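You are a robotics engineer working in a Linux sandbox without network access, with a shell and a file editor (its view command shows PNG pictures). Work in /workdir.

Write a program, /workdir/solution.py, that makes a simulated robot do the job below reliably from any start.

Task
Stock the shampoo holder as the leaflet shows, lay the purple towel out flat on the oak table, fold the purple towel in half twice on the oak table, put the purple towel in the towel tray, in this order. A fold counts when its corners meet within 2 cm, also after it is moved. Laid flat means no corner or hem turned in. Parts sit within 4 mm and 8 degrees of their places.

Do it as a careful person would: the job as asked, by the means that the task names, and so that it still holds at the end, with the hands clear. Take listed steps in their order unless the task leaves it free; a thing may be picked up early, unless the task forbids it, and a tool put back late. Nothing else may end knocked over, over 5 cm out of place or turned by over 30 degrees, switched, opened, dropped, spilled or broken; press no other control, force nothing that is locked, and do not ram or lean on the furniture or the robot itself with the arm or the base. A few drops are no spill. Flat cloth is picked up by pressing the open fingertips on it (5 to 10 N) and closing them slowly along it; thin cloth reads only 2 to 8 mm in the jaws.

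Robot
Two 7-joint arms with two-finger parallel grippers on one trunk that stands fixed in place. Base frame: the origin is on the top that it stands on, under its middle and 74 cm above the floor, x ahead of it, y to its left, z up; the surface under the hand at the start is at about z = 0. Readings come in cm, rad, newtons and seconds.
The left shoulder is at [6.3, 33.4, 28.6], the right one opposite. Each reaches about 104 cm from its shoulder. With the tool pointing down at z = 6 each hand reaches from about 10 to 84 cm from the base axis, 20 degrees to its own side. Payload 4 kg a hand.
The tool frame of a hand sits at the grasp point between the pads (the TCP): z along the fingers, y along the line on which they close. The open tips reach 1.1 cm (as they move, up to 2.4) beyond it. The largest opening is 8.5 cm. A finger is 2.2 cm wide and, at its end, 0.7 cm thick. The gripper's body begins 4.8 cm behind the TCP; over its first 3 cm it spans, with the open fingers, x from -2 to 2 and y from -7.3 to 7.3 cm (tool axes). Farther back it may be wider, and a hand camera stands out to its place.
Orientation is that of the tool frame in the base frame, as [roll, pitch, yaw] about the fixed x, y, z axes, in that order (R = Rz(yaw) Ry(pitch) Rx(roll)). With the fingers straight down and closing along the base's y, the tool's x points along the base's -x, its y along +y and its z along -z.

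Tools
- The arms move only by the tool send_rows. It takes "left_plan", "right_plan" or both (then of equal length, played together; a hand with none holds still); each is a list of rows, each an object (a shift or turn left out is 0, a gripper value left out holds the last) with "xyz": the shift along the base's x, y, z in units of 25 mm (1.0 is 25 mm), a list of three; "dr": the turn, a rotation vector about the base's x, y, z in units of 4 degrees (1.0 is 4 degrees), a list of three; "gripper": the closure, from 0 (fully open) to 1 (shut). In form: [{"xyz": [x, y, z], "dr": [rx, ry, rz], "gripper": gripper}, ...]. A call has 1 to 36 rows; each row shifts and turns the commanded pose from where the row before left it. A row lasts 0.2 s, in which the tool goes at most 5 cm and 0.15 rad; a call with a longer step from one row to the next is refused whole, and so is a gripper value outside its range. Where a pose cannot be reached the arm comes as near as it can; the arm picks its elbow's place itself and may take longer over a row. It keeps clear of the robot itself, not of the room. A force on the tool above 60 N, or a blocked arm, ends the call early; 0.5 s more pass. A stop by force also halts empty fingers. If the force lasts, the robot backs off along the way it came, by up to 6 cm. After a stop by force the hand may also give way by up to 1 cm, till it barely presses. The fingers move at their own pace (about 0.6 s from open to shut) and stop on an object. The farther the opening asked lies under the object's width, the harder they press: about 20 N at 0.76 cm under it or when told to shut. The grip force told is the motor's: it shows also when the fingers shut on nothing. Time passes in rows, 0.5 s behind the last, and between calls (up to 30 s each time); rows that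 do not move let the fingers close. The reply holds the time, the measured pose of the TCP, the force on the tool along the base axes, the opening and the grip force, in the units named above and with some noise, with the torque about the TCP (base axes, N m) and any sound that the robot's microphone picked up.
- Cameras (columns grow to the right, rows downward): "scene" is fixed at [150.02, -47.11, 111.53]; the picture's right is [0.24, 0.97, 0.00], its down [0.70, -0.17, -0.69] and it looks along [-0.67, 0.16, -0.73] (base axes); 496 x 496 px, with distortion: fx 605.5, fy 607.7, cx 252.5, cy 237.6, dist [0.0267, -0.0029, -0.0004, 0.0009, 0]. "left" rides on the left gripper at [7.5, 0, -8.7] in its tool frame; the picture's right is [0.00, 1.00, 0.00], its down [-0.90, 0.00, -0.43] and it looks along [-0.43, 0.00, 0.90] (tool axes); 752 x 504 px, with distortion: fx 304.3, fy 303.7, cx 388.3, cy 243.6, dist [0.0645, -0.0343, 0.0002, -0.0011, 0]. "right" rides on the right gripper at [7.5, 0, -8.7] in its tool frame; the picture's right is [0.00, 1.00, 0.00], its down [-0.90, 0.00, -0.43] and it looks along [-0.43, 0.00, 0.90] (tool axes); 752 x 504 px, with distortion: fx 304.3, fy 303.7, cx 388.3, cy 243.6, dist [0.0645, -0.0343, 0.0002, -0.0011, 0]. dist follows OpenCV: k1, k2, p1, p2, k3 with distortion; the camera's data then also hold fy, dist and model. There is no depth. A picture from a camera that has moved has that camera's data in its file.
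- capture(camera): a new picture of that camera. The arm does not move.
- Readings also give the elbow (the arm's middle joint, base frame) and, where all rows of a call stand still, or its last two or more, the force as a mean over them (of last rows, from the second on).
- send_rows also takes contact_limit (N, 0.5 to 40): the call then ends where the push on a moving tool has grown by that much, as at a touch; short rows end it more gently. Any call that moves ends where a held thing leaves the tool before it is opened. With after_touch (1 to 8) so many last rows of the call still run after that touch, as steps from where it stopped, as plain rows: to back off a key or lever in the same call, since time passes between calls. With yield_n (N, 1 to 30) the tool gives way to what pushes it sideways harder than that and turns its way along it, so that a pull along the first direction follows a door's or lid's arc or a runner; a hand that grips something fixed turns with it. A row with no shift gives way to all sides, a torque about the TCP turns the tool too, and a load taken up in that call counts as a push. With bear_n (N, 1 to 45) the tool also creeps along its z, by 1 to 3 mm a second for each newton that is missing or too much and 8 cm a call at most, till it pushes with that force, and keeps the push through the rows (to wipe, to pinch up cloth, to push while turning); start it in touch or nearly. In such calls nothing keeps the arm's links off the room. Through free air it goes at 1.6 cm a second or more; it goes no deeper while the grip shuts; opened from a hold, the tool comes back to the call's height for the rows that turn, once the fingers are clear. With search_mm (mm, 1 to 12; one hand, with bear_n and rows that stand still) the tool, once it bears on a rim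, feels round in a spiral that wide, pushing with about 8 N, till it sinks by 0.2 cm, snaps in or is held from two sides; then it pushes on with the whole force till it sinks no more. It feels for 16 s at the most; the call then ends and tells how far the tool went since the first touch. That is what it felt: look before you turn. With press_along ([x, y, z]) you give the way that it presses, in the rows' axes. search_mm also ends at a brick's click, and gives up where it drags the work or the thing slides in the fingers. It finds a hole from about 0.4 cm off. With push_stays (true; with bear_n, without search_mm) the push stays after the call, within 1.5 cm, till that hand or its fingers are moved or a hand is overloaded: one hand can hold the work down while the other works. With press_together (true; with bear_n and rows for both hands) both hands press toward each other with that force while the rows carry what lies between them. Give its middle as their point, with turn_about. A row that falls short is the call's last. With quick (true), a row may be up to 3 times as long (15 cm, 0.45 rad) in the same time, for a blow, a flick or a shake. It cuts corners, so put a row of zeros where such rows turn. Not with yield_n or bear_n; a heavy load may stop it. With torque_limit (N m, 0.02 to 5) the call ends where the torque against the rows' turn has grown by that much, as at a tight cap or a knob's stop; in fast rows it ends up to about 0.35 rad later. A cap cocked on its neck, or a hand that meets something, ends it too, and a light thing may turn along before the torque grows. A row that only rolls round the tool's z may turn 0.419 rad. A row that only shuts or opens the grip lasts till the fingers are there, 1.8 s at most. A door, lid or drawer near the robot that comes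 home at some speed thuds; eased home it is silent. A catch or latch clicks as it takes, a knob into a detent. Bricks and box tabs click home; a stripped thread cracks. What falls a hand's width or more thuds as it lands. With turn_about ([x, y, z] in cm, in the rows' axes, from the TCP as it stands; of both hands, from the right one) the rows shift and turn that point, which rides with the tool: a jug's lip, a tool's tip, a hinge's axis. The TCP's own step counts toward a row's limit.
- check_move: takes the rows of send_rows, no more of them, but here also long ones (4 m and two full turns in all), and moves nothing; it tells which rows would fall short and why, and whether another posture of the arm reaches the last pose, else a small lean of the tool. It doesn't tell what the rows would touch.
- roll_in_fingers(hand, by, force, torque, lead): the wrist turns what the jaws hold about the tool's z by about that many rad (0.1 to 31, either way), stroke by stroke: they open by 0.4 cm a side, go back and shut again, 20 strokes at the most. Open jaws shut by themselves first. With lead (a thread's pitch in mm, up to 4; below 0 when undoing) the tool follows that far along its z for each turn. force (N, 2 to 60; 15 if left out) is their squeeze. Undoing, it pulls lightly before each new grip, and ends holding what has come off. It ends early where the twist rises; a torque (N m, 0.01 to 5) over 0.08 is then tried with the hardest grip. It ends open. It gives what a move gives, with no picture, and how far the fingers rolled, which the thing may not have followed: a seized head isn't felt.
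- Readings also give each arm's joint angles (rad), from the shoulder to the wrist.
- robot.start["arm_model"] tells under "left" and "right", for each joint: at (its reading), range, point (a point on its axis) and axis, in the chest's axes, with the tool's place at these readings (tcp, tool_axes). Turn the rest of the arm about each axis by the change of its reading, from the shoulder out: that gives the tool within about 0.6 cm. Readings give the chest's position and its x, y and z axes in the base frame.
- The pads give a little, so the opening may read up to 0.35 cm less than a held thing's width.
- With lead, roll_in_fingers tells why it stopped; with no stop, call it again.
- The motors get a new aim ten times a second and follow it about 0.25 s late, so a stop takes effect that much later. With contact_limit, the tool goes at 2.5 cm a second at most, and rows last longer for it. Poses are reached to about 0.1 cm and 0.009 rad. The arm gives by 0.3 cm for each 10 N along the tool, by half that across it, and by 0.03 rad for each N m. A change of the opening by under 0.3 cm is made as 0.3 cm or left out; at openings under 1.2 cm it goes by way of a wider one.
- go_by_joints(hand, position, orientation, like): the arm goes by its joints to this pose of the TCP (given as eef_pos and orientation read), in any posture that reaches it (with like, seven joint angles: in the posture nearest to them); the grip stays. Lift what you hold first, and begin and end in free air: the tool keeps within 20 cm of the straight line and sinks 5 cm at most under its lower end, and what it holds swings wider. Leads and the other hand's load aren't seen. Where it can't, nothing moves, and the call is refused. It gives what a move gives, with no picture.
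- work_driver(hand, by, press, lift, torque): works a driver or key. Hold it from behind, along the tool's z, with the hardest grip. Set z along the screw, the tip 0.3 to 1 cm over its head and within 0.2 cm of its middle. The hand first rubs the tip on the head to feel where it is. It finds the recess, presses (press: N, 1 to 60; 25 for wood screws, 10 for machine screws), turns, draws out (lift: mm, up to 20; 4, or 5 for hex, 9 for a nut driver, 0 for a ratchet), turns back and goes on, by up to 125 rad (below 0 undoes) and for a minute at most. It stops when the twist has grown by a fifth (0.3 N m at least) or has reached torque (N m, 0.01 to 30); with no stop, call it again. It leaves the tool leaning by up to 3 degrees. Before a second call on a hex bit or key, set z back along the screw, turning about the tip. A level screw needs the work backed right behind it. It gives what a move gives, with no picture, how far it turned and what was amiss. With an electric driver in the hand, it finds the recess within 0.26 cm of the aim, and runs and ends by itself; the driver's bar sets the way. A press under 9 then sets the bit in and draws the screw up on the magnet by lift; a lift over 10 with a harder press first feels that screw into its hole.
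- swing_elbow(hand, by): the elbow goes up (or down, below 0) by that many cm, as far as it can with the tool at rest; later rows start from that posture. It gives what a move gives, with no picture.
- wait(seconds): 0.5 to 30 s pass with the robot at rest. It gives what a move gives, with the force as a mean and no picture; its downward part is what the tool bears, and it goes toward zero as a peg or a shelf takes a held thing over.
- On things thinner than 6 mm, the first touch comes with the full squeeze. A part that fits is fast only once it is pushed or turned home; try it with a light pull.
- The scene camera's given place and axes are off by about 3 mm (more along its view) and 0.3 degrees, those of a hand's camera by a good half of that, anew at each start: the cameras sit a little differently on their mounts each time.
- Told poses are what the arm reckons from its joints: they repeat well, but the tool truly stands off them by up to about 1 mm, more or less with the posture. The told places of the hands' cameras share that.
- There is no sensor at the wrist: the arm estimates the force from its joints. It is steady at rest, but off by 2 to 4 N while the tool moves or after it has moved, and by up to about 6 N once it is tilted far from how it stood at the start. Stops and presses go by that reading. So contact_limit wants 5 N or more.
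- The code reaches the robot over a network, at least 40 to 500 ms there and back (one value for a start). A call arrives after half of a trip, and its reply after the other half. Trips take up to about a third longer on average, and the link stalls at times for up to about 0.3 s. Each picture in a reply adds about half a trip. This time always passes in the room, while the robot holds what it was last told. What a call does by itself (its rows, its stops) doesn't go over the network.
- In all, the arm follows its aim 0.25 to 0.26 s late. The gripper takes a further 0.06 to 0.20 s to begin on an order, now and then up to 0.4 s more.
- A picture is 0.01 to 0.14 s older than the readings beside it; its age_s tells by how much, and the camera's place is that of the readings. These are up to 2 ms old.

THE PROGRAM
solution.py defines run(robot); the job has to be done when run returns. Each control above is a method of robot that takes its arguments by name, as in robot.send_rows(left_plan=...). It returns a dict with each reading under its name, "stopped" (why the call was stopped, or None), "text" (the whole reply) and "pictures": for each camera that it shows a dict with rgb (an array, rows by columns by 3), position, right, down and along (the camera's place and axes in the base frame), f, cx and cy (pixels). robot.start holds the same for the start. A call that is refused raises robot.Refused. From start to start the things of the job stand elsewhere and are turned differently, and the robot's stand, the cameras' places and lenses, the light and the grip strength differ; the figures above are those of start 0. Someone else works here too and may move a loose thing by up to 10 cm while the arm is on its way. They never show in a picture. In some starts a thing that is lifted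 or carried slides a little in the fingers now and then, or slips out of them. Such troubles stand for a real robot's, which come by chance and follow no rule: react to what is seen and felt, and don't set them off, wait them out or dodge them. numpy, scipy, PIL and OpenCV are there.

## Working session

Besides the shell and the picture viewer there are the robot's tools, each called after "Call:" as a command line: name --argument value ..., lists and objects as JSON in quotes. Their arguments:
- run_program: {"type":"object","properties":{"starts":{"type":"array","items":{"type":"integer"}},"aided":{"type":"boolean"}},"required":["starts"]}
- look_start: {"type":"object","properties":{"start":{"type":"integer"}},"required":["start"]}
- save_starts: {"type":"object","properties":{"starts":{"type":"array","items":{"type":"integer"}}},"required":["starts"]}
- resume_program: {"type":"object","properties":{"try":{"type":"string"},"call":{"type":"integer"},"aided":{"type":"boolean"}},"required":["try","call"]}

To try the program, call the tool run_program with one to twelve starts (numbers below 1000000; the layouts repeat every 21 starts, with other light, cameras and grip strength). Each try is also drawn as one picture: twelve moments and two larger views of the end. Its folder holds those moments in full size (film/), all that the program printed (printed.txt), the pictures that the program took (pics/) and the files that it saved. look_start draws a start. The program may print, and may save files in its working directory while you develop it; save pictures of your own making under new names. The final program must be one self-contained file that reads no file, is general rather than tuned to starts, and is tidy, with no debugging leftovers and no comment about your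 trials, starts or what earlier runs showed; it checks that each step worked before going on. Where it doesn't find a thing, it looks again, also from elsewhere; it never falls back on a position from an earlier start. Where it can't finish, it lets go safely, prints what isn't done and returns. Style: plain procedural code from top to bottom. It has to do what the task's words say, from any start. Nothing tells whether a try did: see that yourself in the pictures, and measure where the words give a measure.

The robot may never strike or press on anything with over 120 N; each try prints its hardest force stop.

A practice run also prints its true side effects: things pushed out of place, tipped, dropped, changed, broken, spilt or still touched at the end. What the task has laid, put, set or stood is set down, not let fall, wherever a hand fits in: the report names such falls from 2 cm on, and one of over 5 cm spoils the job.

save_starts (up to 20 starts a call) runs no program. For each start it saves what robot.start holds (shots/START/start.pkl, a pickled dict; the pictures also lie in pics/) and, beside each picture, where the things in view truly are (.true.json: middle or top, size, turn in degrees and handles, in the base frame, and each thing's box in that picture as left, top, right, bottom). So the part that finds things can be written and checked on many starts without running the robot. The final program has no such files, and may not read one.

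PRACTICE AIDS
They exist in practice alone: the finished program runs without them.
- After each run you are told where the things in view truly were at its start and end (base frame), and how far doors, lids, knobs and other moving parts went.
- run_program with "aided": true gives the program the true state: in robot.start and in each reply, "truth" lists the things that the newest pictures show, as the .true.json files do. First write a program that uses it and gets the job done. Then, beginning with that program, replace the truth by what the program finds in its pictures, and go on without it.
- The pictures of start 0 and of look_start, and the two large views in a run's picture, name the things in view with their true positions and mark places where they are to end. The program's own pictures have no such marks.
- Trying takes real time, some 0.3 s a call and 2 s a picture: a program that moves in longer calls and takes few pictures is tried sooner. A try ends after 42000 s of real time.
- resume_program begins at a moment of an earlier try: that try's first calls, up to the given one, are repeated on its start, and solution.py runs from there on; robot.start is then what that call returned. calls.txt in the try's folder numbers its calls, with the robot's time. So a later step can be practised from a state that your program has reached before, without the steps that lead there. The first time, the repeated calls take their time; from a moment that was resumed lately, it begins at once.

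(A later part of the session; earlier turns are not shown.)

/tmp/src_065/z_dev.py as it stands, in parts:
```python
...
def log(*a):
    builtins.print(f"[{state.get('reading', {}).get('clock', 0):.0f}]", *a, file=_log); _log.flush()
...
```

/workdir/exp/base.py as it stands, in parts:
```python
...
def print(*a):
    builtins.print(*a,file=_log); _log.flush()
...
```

```bash
cd /workdir; awk -F'[][]' '$2>=1013 && $2<=1116' runs/065_start214/log.txt | grep -v "shot\|elbow\|view" | cut -c1-260; cat f1all.py; python3 f1all.py 065 | head -60
```

```text
[1013] towel [38.81, -11.77, 0.8] [44.29, 26.42] area 1.002 2 T [[45.0, 13.2, 0.3], [62.9, -5.7, 0.3], [32.6, -36.6, 0.7], [14.4, -17.7, 0.3]] open 1.0 top 1.0
[1013] sizes [[43.71, 43.32], [26.32, 25.77]] 0.969 tray -38.36
[1013] flat? [[43.58, 25.69], [43.62, 26.36]] 0.96 [0.93, 0.86, 0.84, 0.68]
[1013] STAGE 1
[1013] flat? [[43.58, 25.69], [43.62, 26.36]] 0.96 [0.93, 0.86, 0.84, 0.68]
[1013] plan F1 7.3
[1020] pinch right [33.9, -35.4] [-0.72, 0.7] tilt -0.2 shift -0.15 1.0
[1028]    shut True -0.1 0.32 [-0.4, 1.9, 0.2]
[1034] pinch left [61.9, -6.8] [-0.72, 0.7] tilt -0.0 shift -0.25 1.0
[1042]    shut True -0.1 0.49 [-0.5, -1.2, -2.5]
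[1044]    left behind 0.0 1.0 0.32 T [[45.2, 13.0, 0.3], [57.9, -1.0, 7.0], [28.3, -31.2, 7.9], [14.5, -18.1, 0.3]] open 0.8 top 8.5
[1044]    left behind 0.0 1.0 0.49 T [[45.2, 13.0, 0.3], [57.9, -1.0, 7.0], [28.3, -31.2, 7.9], [14.5, -18.1, 0.3]] open 0.8 top 8.5
[1048]    widths left 12.75 [12.75, 12.8, 12.75, 12.75, 12.7, 12.7, 12.65]
[1048]    widths right 12.05 [11.5, 11.6, 11.75, 11.85, 12.05, 12.2, 12.35]
[1048]    OVER [-0.2, 1.2] wanted [-0.49, -0.29] cuts [0.0, 0.0] T [[45.0, 13.1, 0.3], [47.6, 10.9, 1.2], [18.2, -19.8, 2.6], [14.9, -18.5, 0.3]] open 0.5 top 3.5 gaps 01:3.4 32:3.5 03:43.6 12:42.5 02:42.4 13:44.0
[1053]    widths left 12.35 [12.4, 12.35, 12.4, 12.35, 12.3, 12.3, 12.25]
[1053]    widths right 13.05 [12.85, 12.95, 13.0, 13.0, 13.05, 13.0, 12.95]
[1053]    OVER [0.6, -0.8] wanted [-0.49, -0.29] cuts [0.29, 1.49] T [[45.0, 13.2, 0.3], [47.9, 10.7, 1.2], [19.3, -20.7, 2.6], [14.8, -18.3, 0.3]] open 0.53 top 3.8 gaps 01:3.8 32:5.1 03:43.6 12:42.5 02:42.5 13:44.0
[1059]    widths left 13.05 [13.05, 13.05, 13.0, 13.0, 13.05, 13.0, 12.9]
[1059]    widths right 12.85 [12.85, 12.85, 12.85, 12.85, 12.85, 12.8, 12.75]
[1059]    OVER [-0.8, -0.4] wanted [-0.49, -0.29] cuts [1.37, 0.98] T [[44.7, 13.2, 0.3], [48.7, 10.0, 1.2], [18.9, -20.4, 2.5], [14.6, -18.0, 0.3]] open 0.53 top 3.6 gaps 01:5.1 32:4.9 03:43.4 12:42.6 02:42.4 13:44.1
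[1059]    laid [0.43, 0.32] T [[44.7, 13.2, 0.3], [48.7, 10.0, 1.2], [18.9, -20.4, 2.5], [14.6, -18.0, 0.3]] open 0.53 top 3.6 gaps 01:5.1 32:4.9 03:43.4 12:42.6 02:42.4 13:44.1
[1071] towel [35.3, -6.95, 0.84] [43.9, 13.92] area 0.503 1 T [[44.8, 13.2, 0.3], [46.3, 11.9, 2.2], [17.2, -19.4, 1.0], [15.9, -19.6, 0.3]] open 0.53 top 2.3 gaps 01:2.0 32:1.3 03:43.7 12:42.7 02:42.7 13:43.8
[1071] sizes [[43.77, 43.54], [12.58, 13.06]] 0.932 tray -27.05
[1071] STAGE 2
[1071] plan F2 6.3
[1085] pinch left [20.5, -23.1] [0.66, 0.75] tilt -0.0 shift -0.3 1.0
[1093]    shut True -0.2 0.79 [-0.2, -3.3, -4.5]
[1096]    left behind 0.0 1.0 0.76 T [[44.6, 13.2, 0.3], [46.2, 11.9, 2.2], [23.2, -11.2, 14.9], [22.7, -13.5, 11.0]] open 0.41 top 15.1 gaps 01:2.1 32:2.4 03:34.5 12:32.6 02:32.5 13:34.6
[1101]    laid [0.72] T [[44.7, 13.3, 0.3], [46.1, 12.0, 2.2], [43.4, 12.2, 5.0], [41.0, 8.0, 4.0]] open 0.27 top 6.3 gaps 01:1.9 32:4.8 03:6.5 12:2.7 02:1.7 13:6.5
[1115] towel [42.35, 1.05, 0.84] [21.83, 14.09] area 0.259 1 T [[44.6, 13.3, 0.3], [45.9, 12.3, 1.1], [44.5, 13.3, 1.6], [43.8, 13.0, 2.8]] open 0.27 top 4.3 gaps 01:1.6 32:0.8 03:0.9 12:1.7 02:0.1 13:2.2
[1115] sizes [[21.63, 21.3], [14.03, 13.69]] 0.951 tray -25.98
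[1115] STAGE 3
import re,sys,glob,numpy as np
T=lambda l:np.array(eval(re.search(r'T (\[\[.*?\]\])',l)[1])); f=lambda x:' '.join(f'{a:5.1f}' for a in np.ravel(x)); R=[]
for d in sorted(sum((glob.glob(f'runs/{a}_*') for a in sys.argv[1:]),[])):
    try: L=open(d+'/log.txt').read().split('\n')
    except: continue
    for i,l in enumerate(L):
        if 'plan F1' not in l: continue
        seg=L[i:i+60]; j=next((k for k,x in enumerate(seg) if '] towel [' in x and ' T [[' in x),None)
        if j is None: continue
        seg=seg[:j+1]; pin=[x for x in seg if 'pinch' in x]; la=[x for x in seg if 'laid' in x and ' T [[' in x]
        if len(pin)!=2 or len(la)!=1 or any('TROUBLE' in x for x in seg): continue
        try: C0=T([x for x in L[:i] if '] towel [' in x][-1])
        except: continue
        C1=T(seg[-1]); CL=T(la[0])
        w=np.array(eval(re.findall(r'\[[-\d., ]+\]',pin[0])[2])); w/=np.linalg.norm(w); A=np.array([[w[1],-w[0]],w])
        for _ in range(2):
            P=C0[:,:2]@A.T; P-=P.mean(0); o=[int(np.argmax(P@s)) for s in ((1,1),(1,-1),(-1,-1),(-1,1))]
            g=np.array([A@(C1[t,:2]-C1[b,:2]) for t,b in ((o[1],o[0]),(o[2],o[3]))])
            gl=np.array([A@(CL[t,:2]-C0[b,:2]) for t,b in ((o[1],o[0]),(o[2],o[3]))])
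            if gl[:,0].sum()>=0: break
            A[0]*=-1
        bl=np.array([A@(CL[b,:2]-C0[b,:2]) for b in (o[0],o[3])]); b1=np.array([A@(C1[b,:2]-C0[b,:2]) for b in (o[0],o[3])])
        tp=np.array([A@(C1[t,:2]-CL[t,:2]) for t in (o[1],o[2])])
        sk=np.linalg.norm(C0[o[0],:2]-C0[o[2],:2])-np.linalg.norm(C0[o[1],:2]-C0[o[3],:2])
        R.append((d[5:8],d.split('start')[1],*g.ravel(),*gl.ravel(),*bl[:,1],*b1[:,1],*tp[:,1],sk,C0[o[0],2],C0[o[3],2],C0[o[1],2],C0[o[2],2],CL[o[1],2],CL[o[2],2]))
import pickle; pickle.dump(R,open('/tmp/f1.pkl','wb'))
for b in sorted({r[0] for r in R}):
    X=np.array([r[2:] for r in R if r[0]==b],float)
    print(b,len(X),'goal u,v far u,v',f(X[:,:4].mean(0)),'sd',f(X[:,:4].std(0)),'| laid',f(X[:,4:8].mean(0)),'| bottom at laid',f(X[:,8:10].mean(0)),'sd',f(X[:,8:10].std(0)))
print('goal u v, far u v | laid goal u v, far u v | bottom@laid g f | bottom after g f | top spring g f | diag skew | z0 bottom g f top g f | z laid')
for r in sorted((r for r in R if r[0]>='055'),key=lambda r:r[5]): print(r[0],r[1],f(r[2:6]),'|',f(r[6:10]),'|',f(r[10:12]),'|',f(r[12:14]),'|',f(r[14:16]),'|',f(r[16]),'|',f(r[17:21]),'|',f(r[21:]))
065 28 goal u,v far u,v   0.8  -0.6   1.0   0.2 sd   0.5   0.7   0.5   1.2 | laid   0.9  -3.0   1.3  -3.6 | bottom at laid   0.5  -0.0 sd   0.6   0.9
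goal u v, far u v | laid goal u v, far u v | bottom@laid g f | bottom after g f | top spring g f | diag skew | z0 bottom g f top g f | z laid
065 212   0.3  -1.5   0.6  -3.6 |   0.1  -3.0   0.8  -5.3 |   0.4   0.3 |  -0.2  -0.9 |   1.3   0.8 |  -0.6 |   0.3   0.4   1.1   1.5 |   2.9   3.4
065 221  -0.5  -1.3   0.0  -1.6 |  -0.5  -5.8   0.9  -3.5 |  -1.1   0.1 |  -1.9  -0.5 |   2.6   1.4 |  -0.2 |   1.2   0.3   0.7   0.7 |   3.8   3.7
065 216   0.8  -1.3   0.5  -1.2 |   1.4  -3.6   0.9  -5.8 |   0.9   0.8 |   0.4   0.4 |   2.7   5.0 |   0.3 |   0.3   0.4   0.3   0.3 |   1.6   1.2
065 214   0.1  -2.0   1.0  -0.8 |   0.3  -4.9   1.2  -5.1 |   0.2  -0.4 |   0.1  -2.4 |   3.0   1.9 |   1.4 |   0.3   0.3   0.3   0.7 |   1.2   2.5
065 222   1.3  -0.1   1.1  -0.7 |   1.8  -3.1   1.3  -3.5 |   0.2  -1.3 |  -0.3  -1.4 |   2.7   1.4 |  -0.6 |   1.2   0.6   0.7   0.3 |   1.5   1.2
065 217   0.6  -0.5   0.9  -0.6 |   1.0  -2.7   1.7  -3.6 |  -0.4   0.1 |  -0.4   0.2 |   1.8   3.2 |   0.1 |   0.8   0.9   1.0   1.3 |   2.9   2.2
065 227   0.0  -0.6   1.0  -0.6 |   0.3  -2.1   1.1  -3.7 |  -0.1   0.1 |  -0.2   0.0 |   1.4   3.1 |   0.6 |   1.5   0.8   0.3   0.3 |   2.7   1.8
065 217   0.6  -0.2   1.3  -0.6 |   0.7  -2.8   1.3  -3.7 |   0.4   0.2 |   0.3  -0.3 |   2.8   2.8 |  -0.9 |   1.2   0.7   0.5   0.3 |   1.5   1.1
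065 223   0.1  -1.2   0.8  -0.3 |   0.8  -3.0   0.9  -3.8 |   0.5   0.7 |   0.2  -0.0 |   2.0   3.5 |   0.6 |   0.3   0.3   1.4   0.8 |   3.5   2.9
065 226   0.5  -0.6   0.8  -0.2 |   0.7  -3.0   0.8  -3.7 |   0.2  -0.2 |   0.2  -0.0 |   2.6   3.5 |  -0.2 |   0.3   1.7   0.3   0.3 |   1.2   1.3
065 221   0.4  -0.3   1.1  -0.0 |   0.5  -2.0   1.3  -3.7 |   0.2   0.1 |  -0.4  -1.3 |   1.3   2.3 |   0.5 |   0.4   0.3   1.4   0.7 |   2.8   1.4
065 212   0.9  -0.6   1.2   0.1 |   0.9  -3.0   1.1  -3.6 |   0.4  -0.7 |  -0.4  -0.8 |   2.0   2.9 |  -0.6 |   0.8   0.3   0.3   1.3 |   1.2   3.0
065 227   0.4  -0.3   0.5   0.2 |   0.5  -3.5   0.4  -3.0 |  -0.1   0.1 |  -0.1   0.1 |   3.1   3.3 |   0.0 |   1.2   1.2   0.3   0.3 |   1.2   1.2
065 221   1.0  -0.2   1.4   0.2 |   1.0  -3.0   1.7  -2.3 |   0.2  -0.5 |   0.1  -1.9 |   2.9   0.6 |  -0.7 |   0.3   0.3   0.6   1.5 |   3.8   3.2
065 212   0.7  -1.2   1.5   0.2 |   0.3  -3.1   1.0  -3.3 |   0.8  -0.1 |   0.3   0.0 |   2.2   3.5 |   0.2 |   0.3   0.3   0.3   1.3 |   1.5   3.0
065 218   1.6  -1.2   1.3   0.3 |   0.9  -2.8   2.0  -5.6 |   2.0   0.0 |   1.7  -0.4 |   3.3   5.5 |   0.0 |   1.3   1.4   0.3   0.3 |   1.7   1.1
065 218   0.9  -0.7   1.4   0.3 |   2.4  -3.2   2.0  -5.5 |   1.0  -1.1 |   1.1  -3.6 |   3.6   2.2 |   0.6 |   0.3   1.3   0.5   0.5 |   1.7   2.7
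065 229   1.0  -1.0   1.3   0.5 |   0.8  -3.3   1.4  -4.1 |   0.4   1.2 |   0.6   0.9 |   2.9   5.5 |   0.8 |   1.5   1.3   0.8   0.6 |   3.0   1.1
065 227   0.5   0.5   1.3   1.0 |   0.6  -1.7   1.0  -1.3 |   0.3  -0.2 |   0.2  -0.3 |   2.4   2.0 |  -0.5 |   1.2   1.1   0.3   0.7 |   1.5   2.8
065 226   1.3  -0.1   1.1   1.0 |   1.3  -2.8   1.5  -3.0 |   0.1   1.0 |   0.2   1.4 |   3.0   5.4 |  -0.8 |   1.4   1.8   0.3   0.3 |   1.3   1.4
065 223   1.2  -1.0   1.8   1.0 |  -0.1  -2.4   1.8  -3.5 |   1.1   0.6 |   0.9  -1.2 |   2.3   3.3 |   0.9 |   0.3   0.5   0.9   0.9 |   3.5   3.5
065 218   1.4   1.0  -0.4   1.1 |   2.3  -1.2   0.9  -2.4 |   1.1   2.8 |   0.6   2.5 |   2.8   6.0 |  -0.4 |   1.3   1.2   0.3   0.3 |   1.5   1.1
065 217   1.1   0.0   1.2   1.2 |   1.0  -2.8   1.3  -3.3 |   0.2  -1.0 |   0.0  -0.5 |   2.8   4.0 |   0.2 |   0.4   0.7   0.7   1.7 |   2.9   3.6
065 222   1.3  -0.4   1.2   1.4 |   1.4  -2.9   1.1  -4.1 |   0.6  -1.9 |   0.1  -1.6 |   2.6   3.9 |   0.7 |   1.0   1.1   0.3   0.3 |   1.4   1.2
065 216   0.9   0.1   1.3   1.5 |   0.9  -1.2   2.1  -1.9 |   1.3   1.0 |   1.1  -0.6 |   2.4   2.8 |   0.9 |   0.3   0.9   0.3   1.4 |   1.5   3.7
065 214   0.6   0.0   1.1   1.6 |   0.7  -3.1   1.0  -2.8 |   0.1  -1.0 |   0.1  -0.8 |   3.3   3.7 |  -0.5 |   0.7   0.3   0.3   0.3 |   1.2   1.7
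065 223   1.2  -0.6   1.1   1.7 |   1.2  -2.2   1.5  -1.8 |   0.5  -0.4 |   0.4  -0.2 |   2.0   3.3 |   0.8 |   0.7   1.0   1.3   0.9 |   3.5   3.6
065 216   1.8  -1.6   1.7   1.8 |   1.0  -4.9   2.4  -3.0 |   1.9  -1.3 |   1.7  -1.3 |   5.0   3.5 |  -0.3 |   0.9   0.7   1.4   0.3 |   3.1   1.3
```

```bash
cd /workdir; cat > f1b.py <<'E'
import re,sys,glob,numpy as np
T=lambda l:np.array(eval(re.search(r'T (\[\[.*?\]\])',l)[1])); f=lambda x:' '.join(f'{a:5.1f}' for a in np.ravel(x)); R=[]
for d in sorted(sum((glob.glob(f'runs/{a}_*') for a in sys.argv[1:]),[])):
    try: L=open(d+'/log.txt').read().split('\n')
    except: continue
    for i,l in enumerate(L):
        if 'plan F1' not in l: continue
        seg=L[i:i+80]; j=next((k for k,x in enumerate(seg) if '] towel [' in x and ' T [[' in x),None)
        if j is None: continue
        sz=eval(re.search(r'sizes (\[\[.*?\]\])',seg[j+1])[1])
        rest=L[i+j:i+j+60]
        seg=seg[:j+1]; pin={x.split()[2]:x for x in seg if 'pinch' in x}; ov=[x for x in seg if 'OVER' in x]
        if len(pin)!=2 or not ov: continue
        hands=[x.split()[2] for x in seg if 'widths' in x][:2]
        C0=T([x for x in L[:i] if '] towel [' in x][-1]); C1=T(seg[-1]); CL=T(ov[-1]); CF=T(ov[0])
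        row=[];z=[];lv=[]
        for h in hands:
            p,w=[np.array(eval(s)) for s in re.findall(r'\[[-\d., ]+\]',pin[h])[1:3]]; w/=np.linalg.norm(w)
            t=np.argmin(np.linalg.norm(C0[:,:2]-p,axis=1)); b=np.argmin(np.linalg.norm(C0[:,:2]-p-26*w,axis=1))
            row.append((C1[t,:2]-C1[b,:2])@w); z.append(CL[t,2]); lv.append((CL[t,:2]-CL[b,:2])@w)
        O=[eval(re.search(r'OVER (\[.*?\])',x)[1]) for x in ov]
        tru=next((x for x in rest if 'TRU ' in x),'')
        R.append(np.r_[O[0],O[-1],row,z,len(O),lv])
        print(d[-3:],l[:6],'first',f(O[0]),'n',len(O),'last',f(O[-1]),'true',f(row),'z',f(z),'W',f(sz[1]),tru[6:14],tru[40:66])
R=np.array(R); e=R[:,4:6]-R[:,2:4]
print('err mean',e.mean(0),'sd',e.std(0),'true mean',R[:,4:6].mean(0),'sd',R[:,4:6].std(0),'first mean',R[:,:2].mean(0),R[:,:2].std(0))
hi=R[:,6:8]>2.1; print('hi',e[hi].mean(),e[hi].std(),'lo',e[~hi].mean(),e[~hi].std()); m=R[:,8]>1; print('rearc',e[m].mean(),e[m].std(),'not',e[~m].mean(),e[~m].std())
E
python3 f1b.py 065
```

```text
212 [481]  first   0.3  -0.4 n 1 last   0.3  -0.4 true  -0.6   0.1 z   1.2   3.0 W  13.0  12.9 TRU 1.33  v   0.2   0.2   0.4   0.7
212 [1200] first   0.3  -1.1 n 4 last  -0.7   3.8 true  -1.5  -3.6 z   2.9   3.4 W  12.9  14.5  
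212 [1370] first  -0.1  -0.0 n 1 last  -0.1  -0.0 true  -1.2   0.2 z   1.5   3.0 W  12.8  12.9 TRU 1.42  v   0.1  -0.6   0.1   0.5
214 [674]  first  -0.4  -0.8 n 2 last  -0.4   0.6 true   0.0   1.6 z   1.2   1.7 W  13.1  13.1 TRU 1.80  v   0.2   0.4   0.8  -0.5
214 [1013] first  -0.2   1.2 n 3 last  -0.8  -0.4 true  -2.0  -0.8 z   1.2   2.5 W  12.6  13.1 TRU 2.21  v   0.4  -1.2   0.5   0.8
216 [364]  first   0.3   2.4 n 2 last  -0.7  -0.4 true  -1.3  -1.2 z   1.6   1.2 W  12.9  12.8 TRU 2.33  v   0.4  -0.5  -1.3   0.4
216 [926]  first  -1.1   2.4 n 4 last  -0.9   0.1 true   0.1   1.5 z   1.4   3.7 W  12.7  12.6 TRU 1.84  v  -0.6   0.1   0.7  -0.5
216 [1439] first   2.8   2.5 n 4 last  -0.3   1.2 true  -1.6   1.8 z   3.1   1.3 W  13.1  12.8 TRU 2.59  v   1.1  -0.6   0.3  -1.3
217 [422]  first   0.3   0.6 n 1 last   0.3   0.6 true  -0.2  -0.6 z   1.5   1.1 W  12.7  12.9 TRU 1.57  v  -0.3  -0.6  -0.0   0.5
217 [806]  first  -0.1   0.2 n 1 last  -0.1   0.2 true   0.0   1.2 z   2.9   3.6 W  13.0  13.1 TRU 1.58  v   0.0  -0.0   0.4  -0.2
217 [1390] first  -0.5  -0.2 n 1 last  -0.5  -0.2 true  -0.5  -0.6 z   2.9   2.2 W  13.1  13.0 TRU 1.53  v   0.3  -0.2  -0.2   0.2
218 [464]  first  -0.3   2.5 n 2 last  -0.3  -0.3 true  -1.2   0.3 z   1.7   1.1 W  13.0  12.9 TRU 1.92  v   0.4  -0.9   0.3   0.3
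218 [885]  first  -0.1   2.0 n 4 last  -0.0  -0.5 true   1.0   1.1 z   1.6   1.1 W  13.4  13.1 TRU 2.24  v  -0.6   0.6  -0.0  -0.4
218 [1234] first  -0.1   2.1 n 2 last  -0.0   0.5 true  -0.7   0.3 z   1.7   2.7 W  12.1  13.1 TRU 1.24  v   0.3  -0.2  -0.1   0.3
221 [438]  first  -1.0   0.2 n 2 last  -0.5   0.9 true  -0.3  -0.0 z   2.8   1.4 W  12.7  12.9 TRU 1.75  v  -0.0  -0.2  -0.0   0.4
221 [891]  first  -0.1   3.3 n 4 last  -0.3   3.1 true  -1.6  -1.3 z   3.7   3.9 W  13.0  13.1 TRU 2.56  v   0.7   0.6  -0.8  -1.4
221 [1263] first   0.2  -0.4 n 2 last   0.3   0.5 true  -0.2   0.2 z   3.8   3.2 W  12.3  12.7 TRU 1.30  v   0.4   0.1   0.6   0.4
222 [386]  first  -0.0   0.4 n 1 last  -0.0   0.4 true  -0.1  -0.7 z   1.5   1.2 W  12.2  12.8 TRU 1.40  v   0.2   0.1   0.3   0.4
222 [1085] first  -0.6   1.3 n 2 last  -0.1   0.5 true  -0.4   1.4 z   1.4   1.2 W  13.4  12.8 TRU 1.79  v   0.8   0.6   0.4  -0.8
223 [531]  first  -0.0  -0.4 n 1 last  -0.0  -0.4 true  -1.2  -0.3 z   3.5   2.9 W  12.8  13.1 TRU 2.13  v   0.2  -1.0  -0.4   0.7
223 [861]  first   0.2  -0.7 n 2 last  -0.3   0.4 true  -0.6   1.7 z   3.5   3.6 W  13.2  12.8 TRU 2.21  v   1.3   0.7   0.5  -0.9
223 [1169] first   0.4   0.5 n 1 last   0.4   0.5 true  -1.0   1.0 z   3.5   3.5 W  12.4  12.8 TRU 1.68  v   0.5   1.1  -0.5   0.5
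226 [866]  first   0.1  -0.3 n 1 last   0.1  -0.3 true  -0.6  -0.2 z   1.2   1.3 W  13.1  13.1 TRU 1.66  v  -0.2  -0.1   0.0   0.4
226 [1446] first  -0.3   0.1 n 1 last  -0.3   0.1 true  -0.1   1.0 z   1.3   1.4 W  12.9  13.0 TRU 1.70  v   0.7   0.6   0.0  -0.5
227 [432]  first  -0.9  -0.2 n 1 last  -0.9  -0.2 true  -0.6  -0.6 z   2.7   1.8 W  12.8  13.0 TRU 2.30  v  -0.6  -1.4  -0.1   0.3
227 [771]  first  -1.6  -0.4 n 3 last  -1.0   0.8 true   0.5   1.0 z   1.5   2.8 W  13.2  13.1 TRU 1.40  v  -0.3   0.6   0.1  -0.4
227 [1481] first  -0.6  -0.1 n 1 last  -0.6  -0.1 true  -0.3   0.2 z   1.2   1.2 W  13.2  13.1 TRU 1.49  v   0.1  -0.1   0.0   0.2
229 [986]  first   0.9   0.7 n 3 last   0.3  -0.3 true  -1.0   0.5 z   3.0   1.1 W  13.0  12.9 TRU 1.63  v   1.2  -0.0   0.4   0.8
err mean [-0.36382138 -0.19438596] sd [0.76724814 1.79257873] true mean [-0.61739281  0.1877569 ] sd [0.67186576 1.14952947] first mean [-0.07857143  0.62142857] [0.75751339 1.19742496]
hi -0.5951234285390705 1.7580979038277165 lo -0.005219883192419902 0.8494622329246847
rearc -0.3461469224992354 1.727713336649161 not -0.18971267157553737 0.6770877536042123
```

```bash
cd /workdir; cat > cs.py <<'E'
import re,sys,glob,numpy as np
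R=[]
for d in sorted(sum((glob.glob(f'runs/{a}_*') for a in sys.argv[1:]),[])):
    try: L=open(d+'/log.txt').read().split('\n')
    except: continue
    k=0
    for i,l in enumerate(L):
        if 'CORNERS' in l:
            k+=1
            if 'half' in l or ' all ' not in L[i+1]: continue
            e=float(L[i+1].split()[1]); t=float(L[i+2].split()[1]); s=eval(L[i+1].split(' all ')[1]); n=len(eval(re.search(r'shots (\[.*?\])',L[i+1])[1]))
            R.append((d[5:]+':'+str(k-1),l.split()[2],e,t,s,n,L[i+2].split('z')[1]))
for w in ('table','tray'):
    X=[r for r in R if r[1]==w]; e=np.array([r[3]-r[2] for r in X]); print(w,len(X),e.mean().round(2),e.std().round(2))
    for r in sorted(X,key=lambda r:min(r[4][1:3])):
        if r[3]-r[2]>0.3 or min(r[4][1:3])<26: print('  ',*r,round(r[3]-r[2],2))
E
python3 cs.py 057 058 059 06; for r in runs/065_*; do grep -B4 "STAGE 1" $r/log.txt | grep "towel \[" | sed 's/.*open/open/' | tr '\n' ';'; done
```

```text
table 26 0.04 0.2
   059_start196:1 table 2.15 2.35 [87.0, 12.0, 27.0, 128.0] 5    0.3   0.9   1.4   2.4 0.2
   059_start201:0 table 2.03 1.92 [33.0, 13.0, 91.0, 54.0] 5    0.4   0.9   1.0   2.0 -0.11
   059_start203:4 table 1.94 1.94 [4.0, 13.0, 99.0, 51.0] 3    0.3   0.9   1.3   2.4 0.0
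   059_start189:2 table 1.2 2.0 [59.0, 27.0, 14.0, 80.0] 5    0.3   0.9   1.4   1.7 0.8
   059_start198:3 table 1.31 1.53 [112.0, 14.0, 90.0, 55.0] 5    0.4   0.9   1.5   2.1 0.22
   059_start190:5 table 1.62 1.56 [15.0, 15.0, 132.0, 70.0] 5    0.3   0.8   1.3   2.2 -0.06
   059_start191:2 table 1.63 1.71 [33.0, 15.0, 108.0, 61.0] 5    0.4   1.0   1.5   2.0 0.08
   059_start191:1 table 2.73 2.46 [68.0, 18.0, 90.0, 16.0] 5    0.3   0.4   1.8   3.0 -0.27
   059_start198:2 table 1.8 1.77 [102.0, 18.0, 134.0, 27.0] 5    0.3   0.8   1.6   2.9 -0.03
tray 18 0.15 0.2
   059_start203:3 tray 1.58 1.98 [105.0, 33.0, 115.0, 37.0] 5    0.7   1.3   2.2   2.5 0.4
   059_start204:2 tray 2.14 2.5 [56.0, 34.0, 56.0, 55.0] 5    0.7   1.1   1.3   2.6 0.36
   059_start190:4 tray 1.3 1.75 [193.0, 46.0, 40.0, 91.0] 5    0.7   1.3   1.8   2.5 0.45
   059_start190:2 tray 1.05 1.61 [122.0, 58.0, 53.0, 81.0] 5    1.2   1.5   1.8   2.8 0.56
   059_start204:3 tray 2.91 3.4 [44.0, 90.0, 68.0, 51.0] 5    1.0   1.2   1.5   2.8 0.49
open 0.98 top 1.7;open 1.0 top 1.5;open 0.97 top 1.5;open 1.0 top 0.9;open 1.0 top 1.0;open 0.98 top 1.2;open 1.0 top 1.4;open 0.99 top 1.4;open 0.98 top 1.4;open 1.0 top 1.7;open 1.0 top 1.5;open 1.0 top 1.4;open 0.98 top 1.4;open 1.0 top 1.3;open 1.0 top 1.4;open 1.0 top 1.2;open 0.99 top 1.5;open 1.0 top 1.5;open 1.0 top 1.4;open 0.99 top 1.4;open 1.0 top 1.3;open 1.0 top 1.0;open 0.99 top 1.7;open 0.97 top 2.4;open 1.0 top 1.5;open 1.0 top 1.3;open 1.0 top 1.4;open 1.0 top 1.5;
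```

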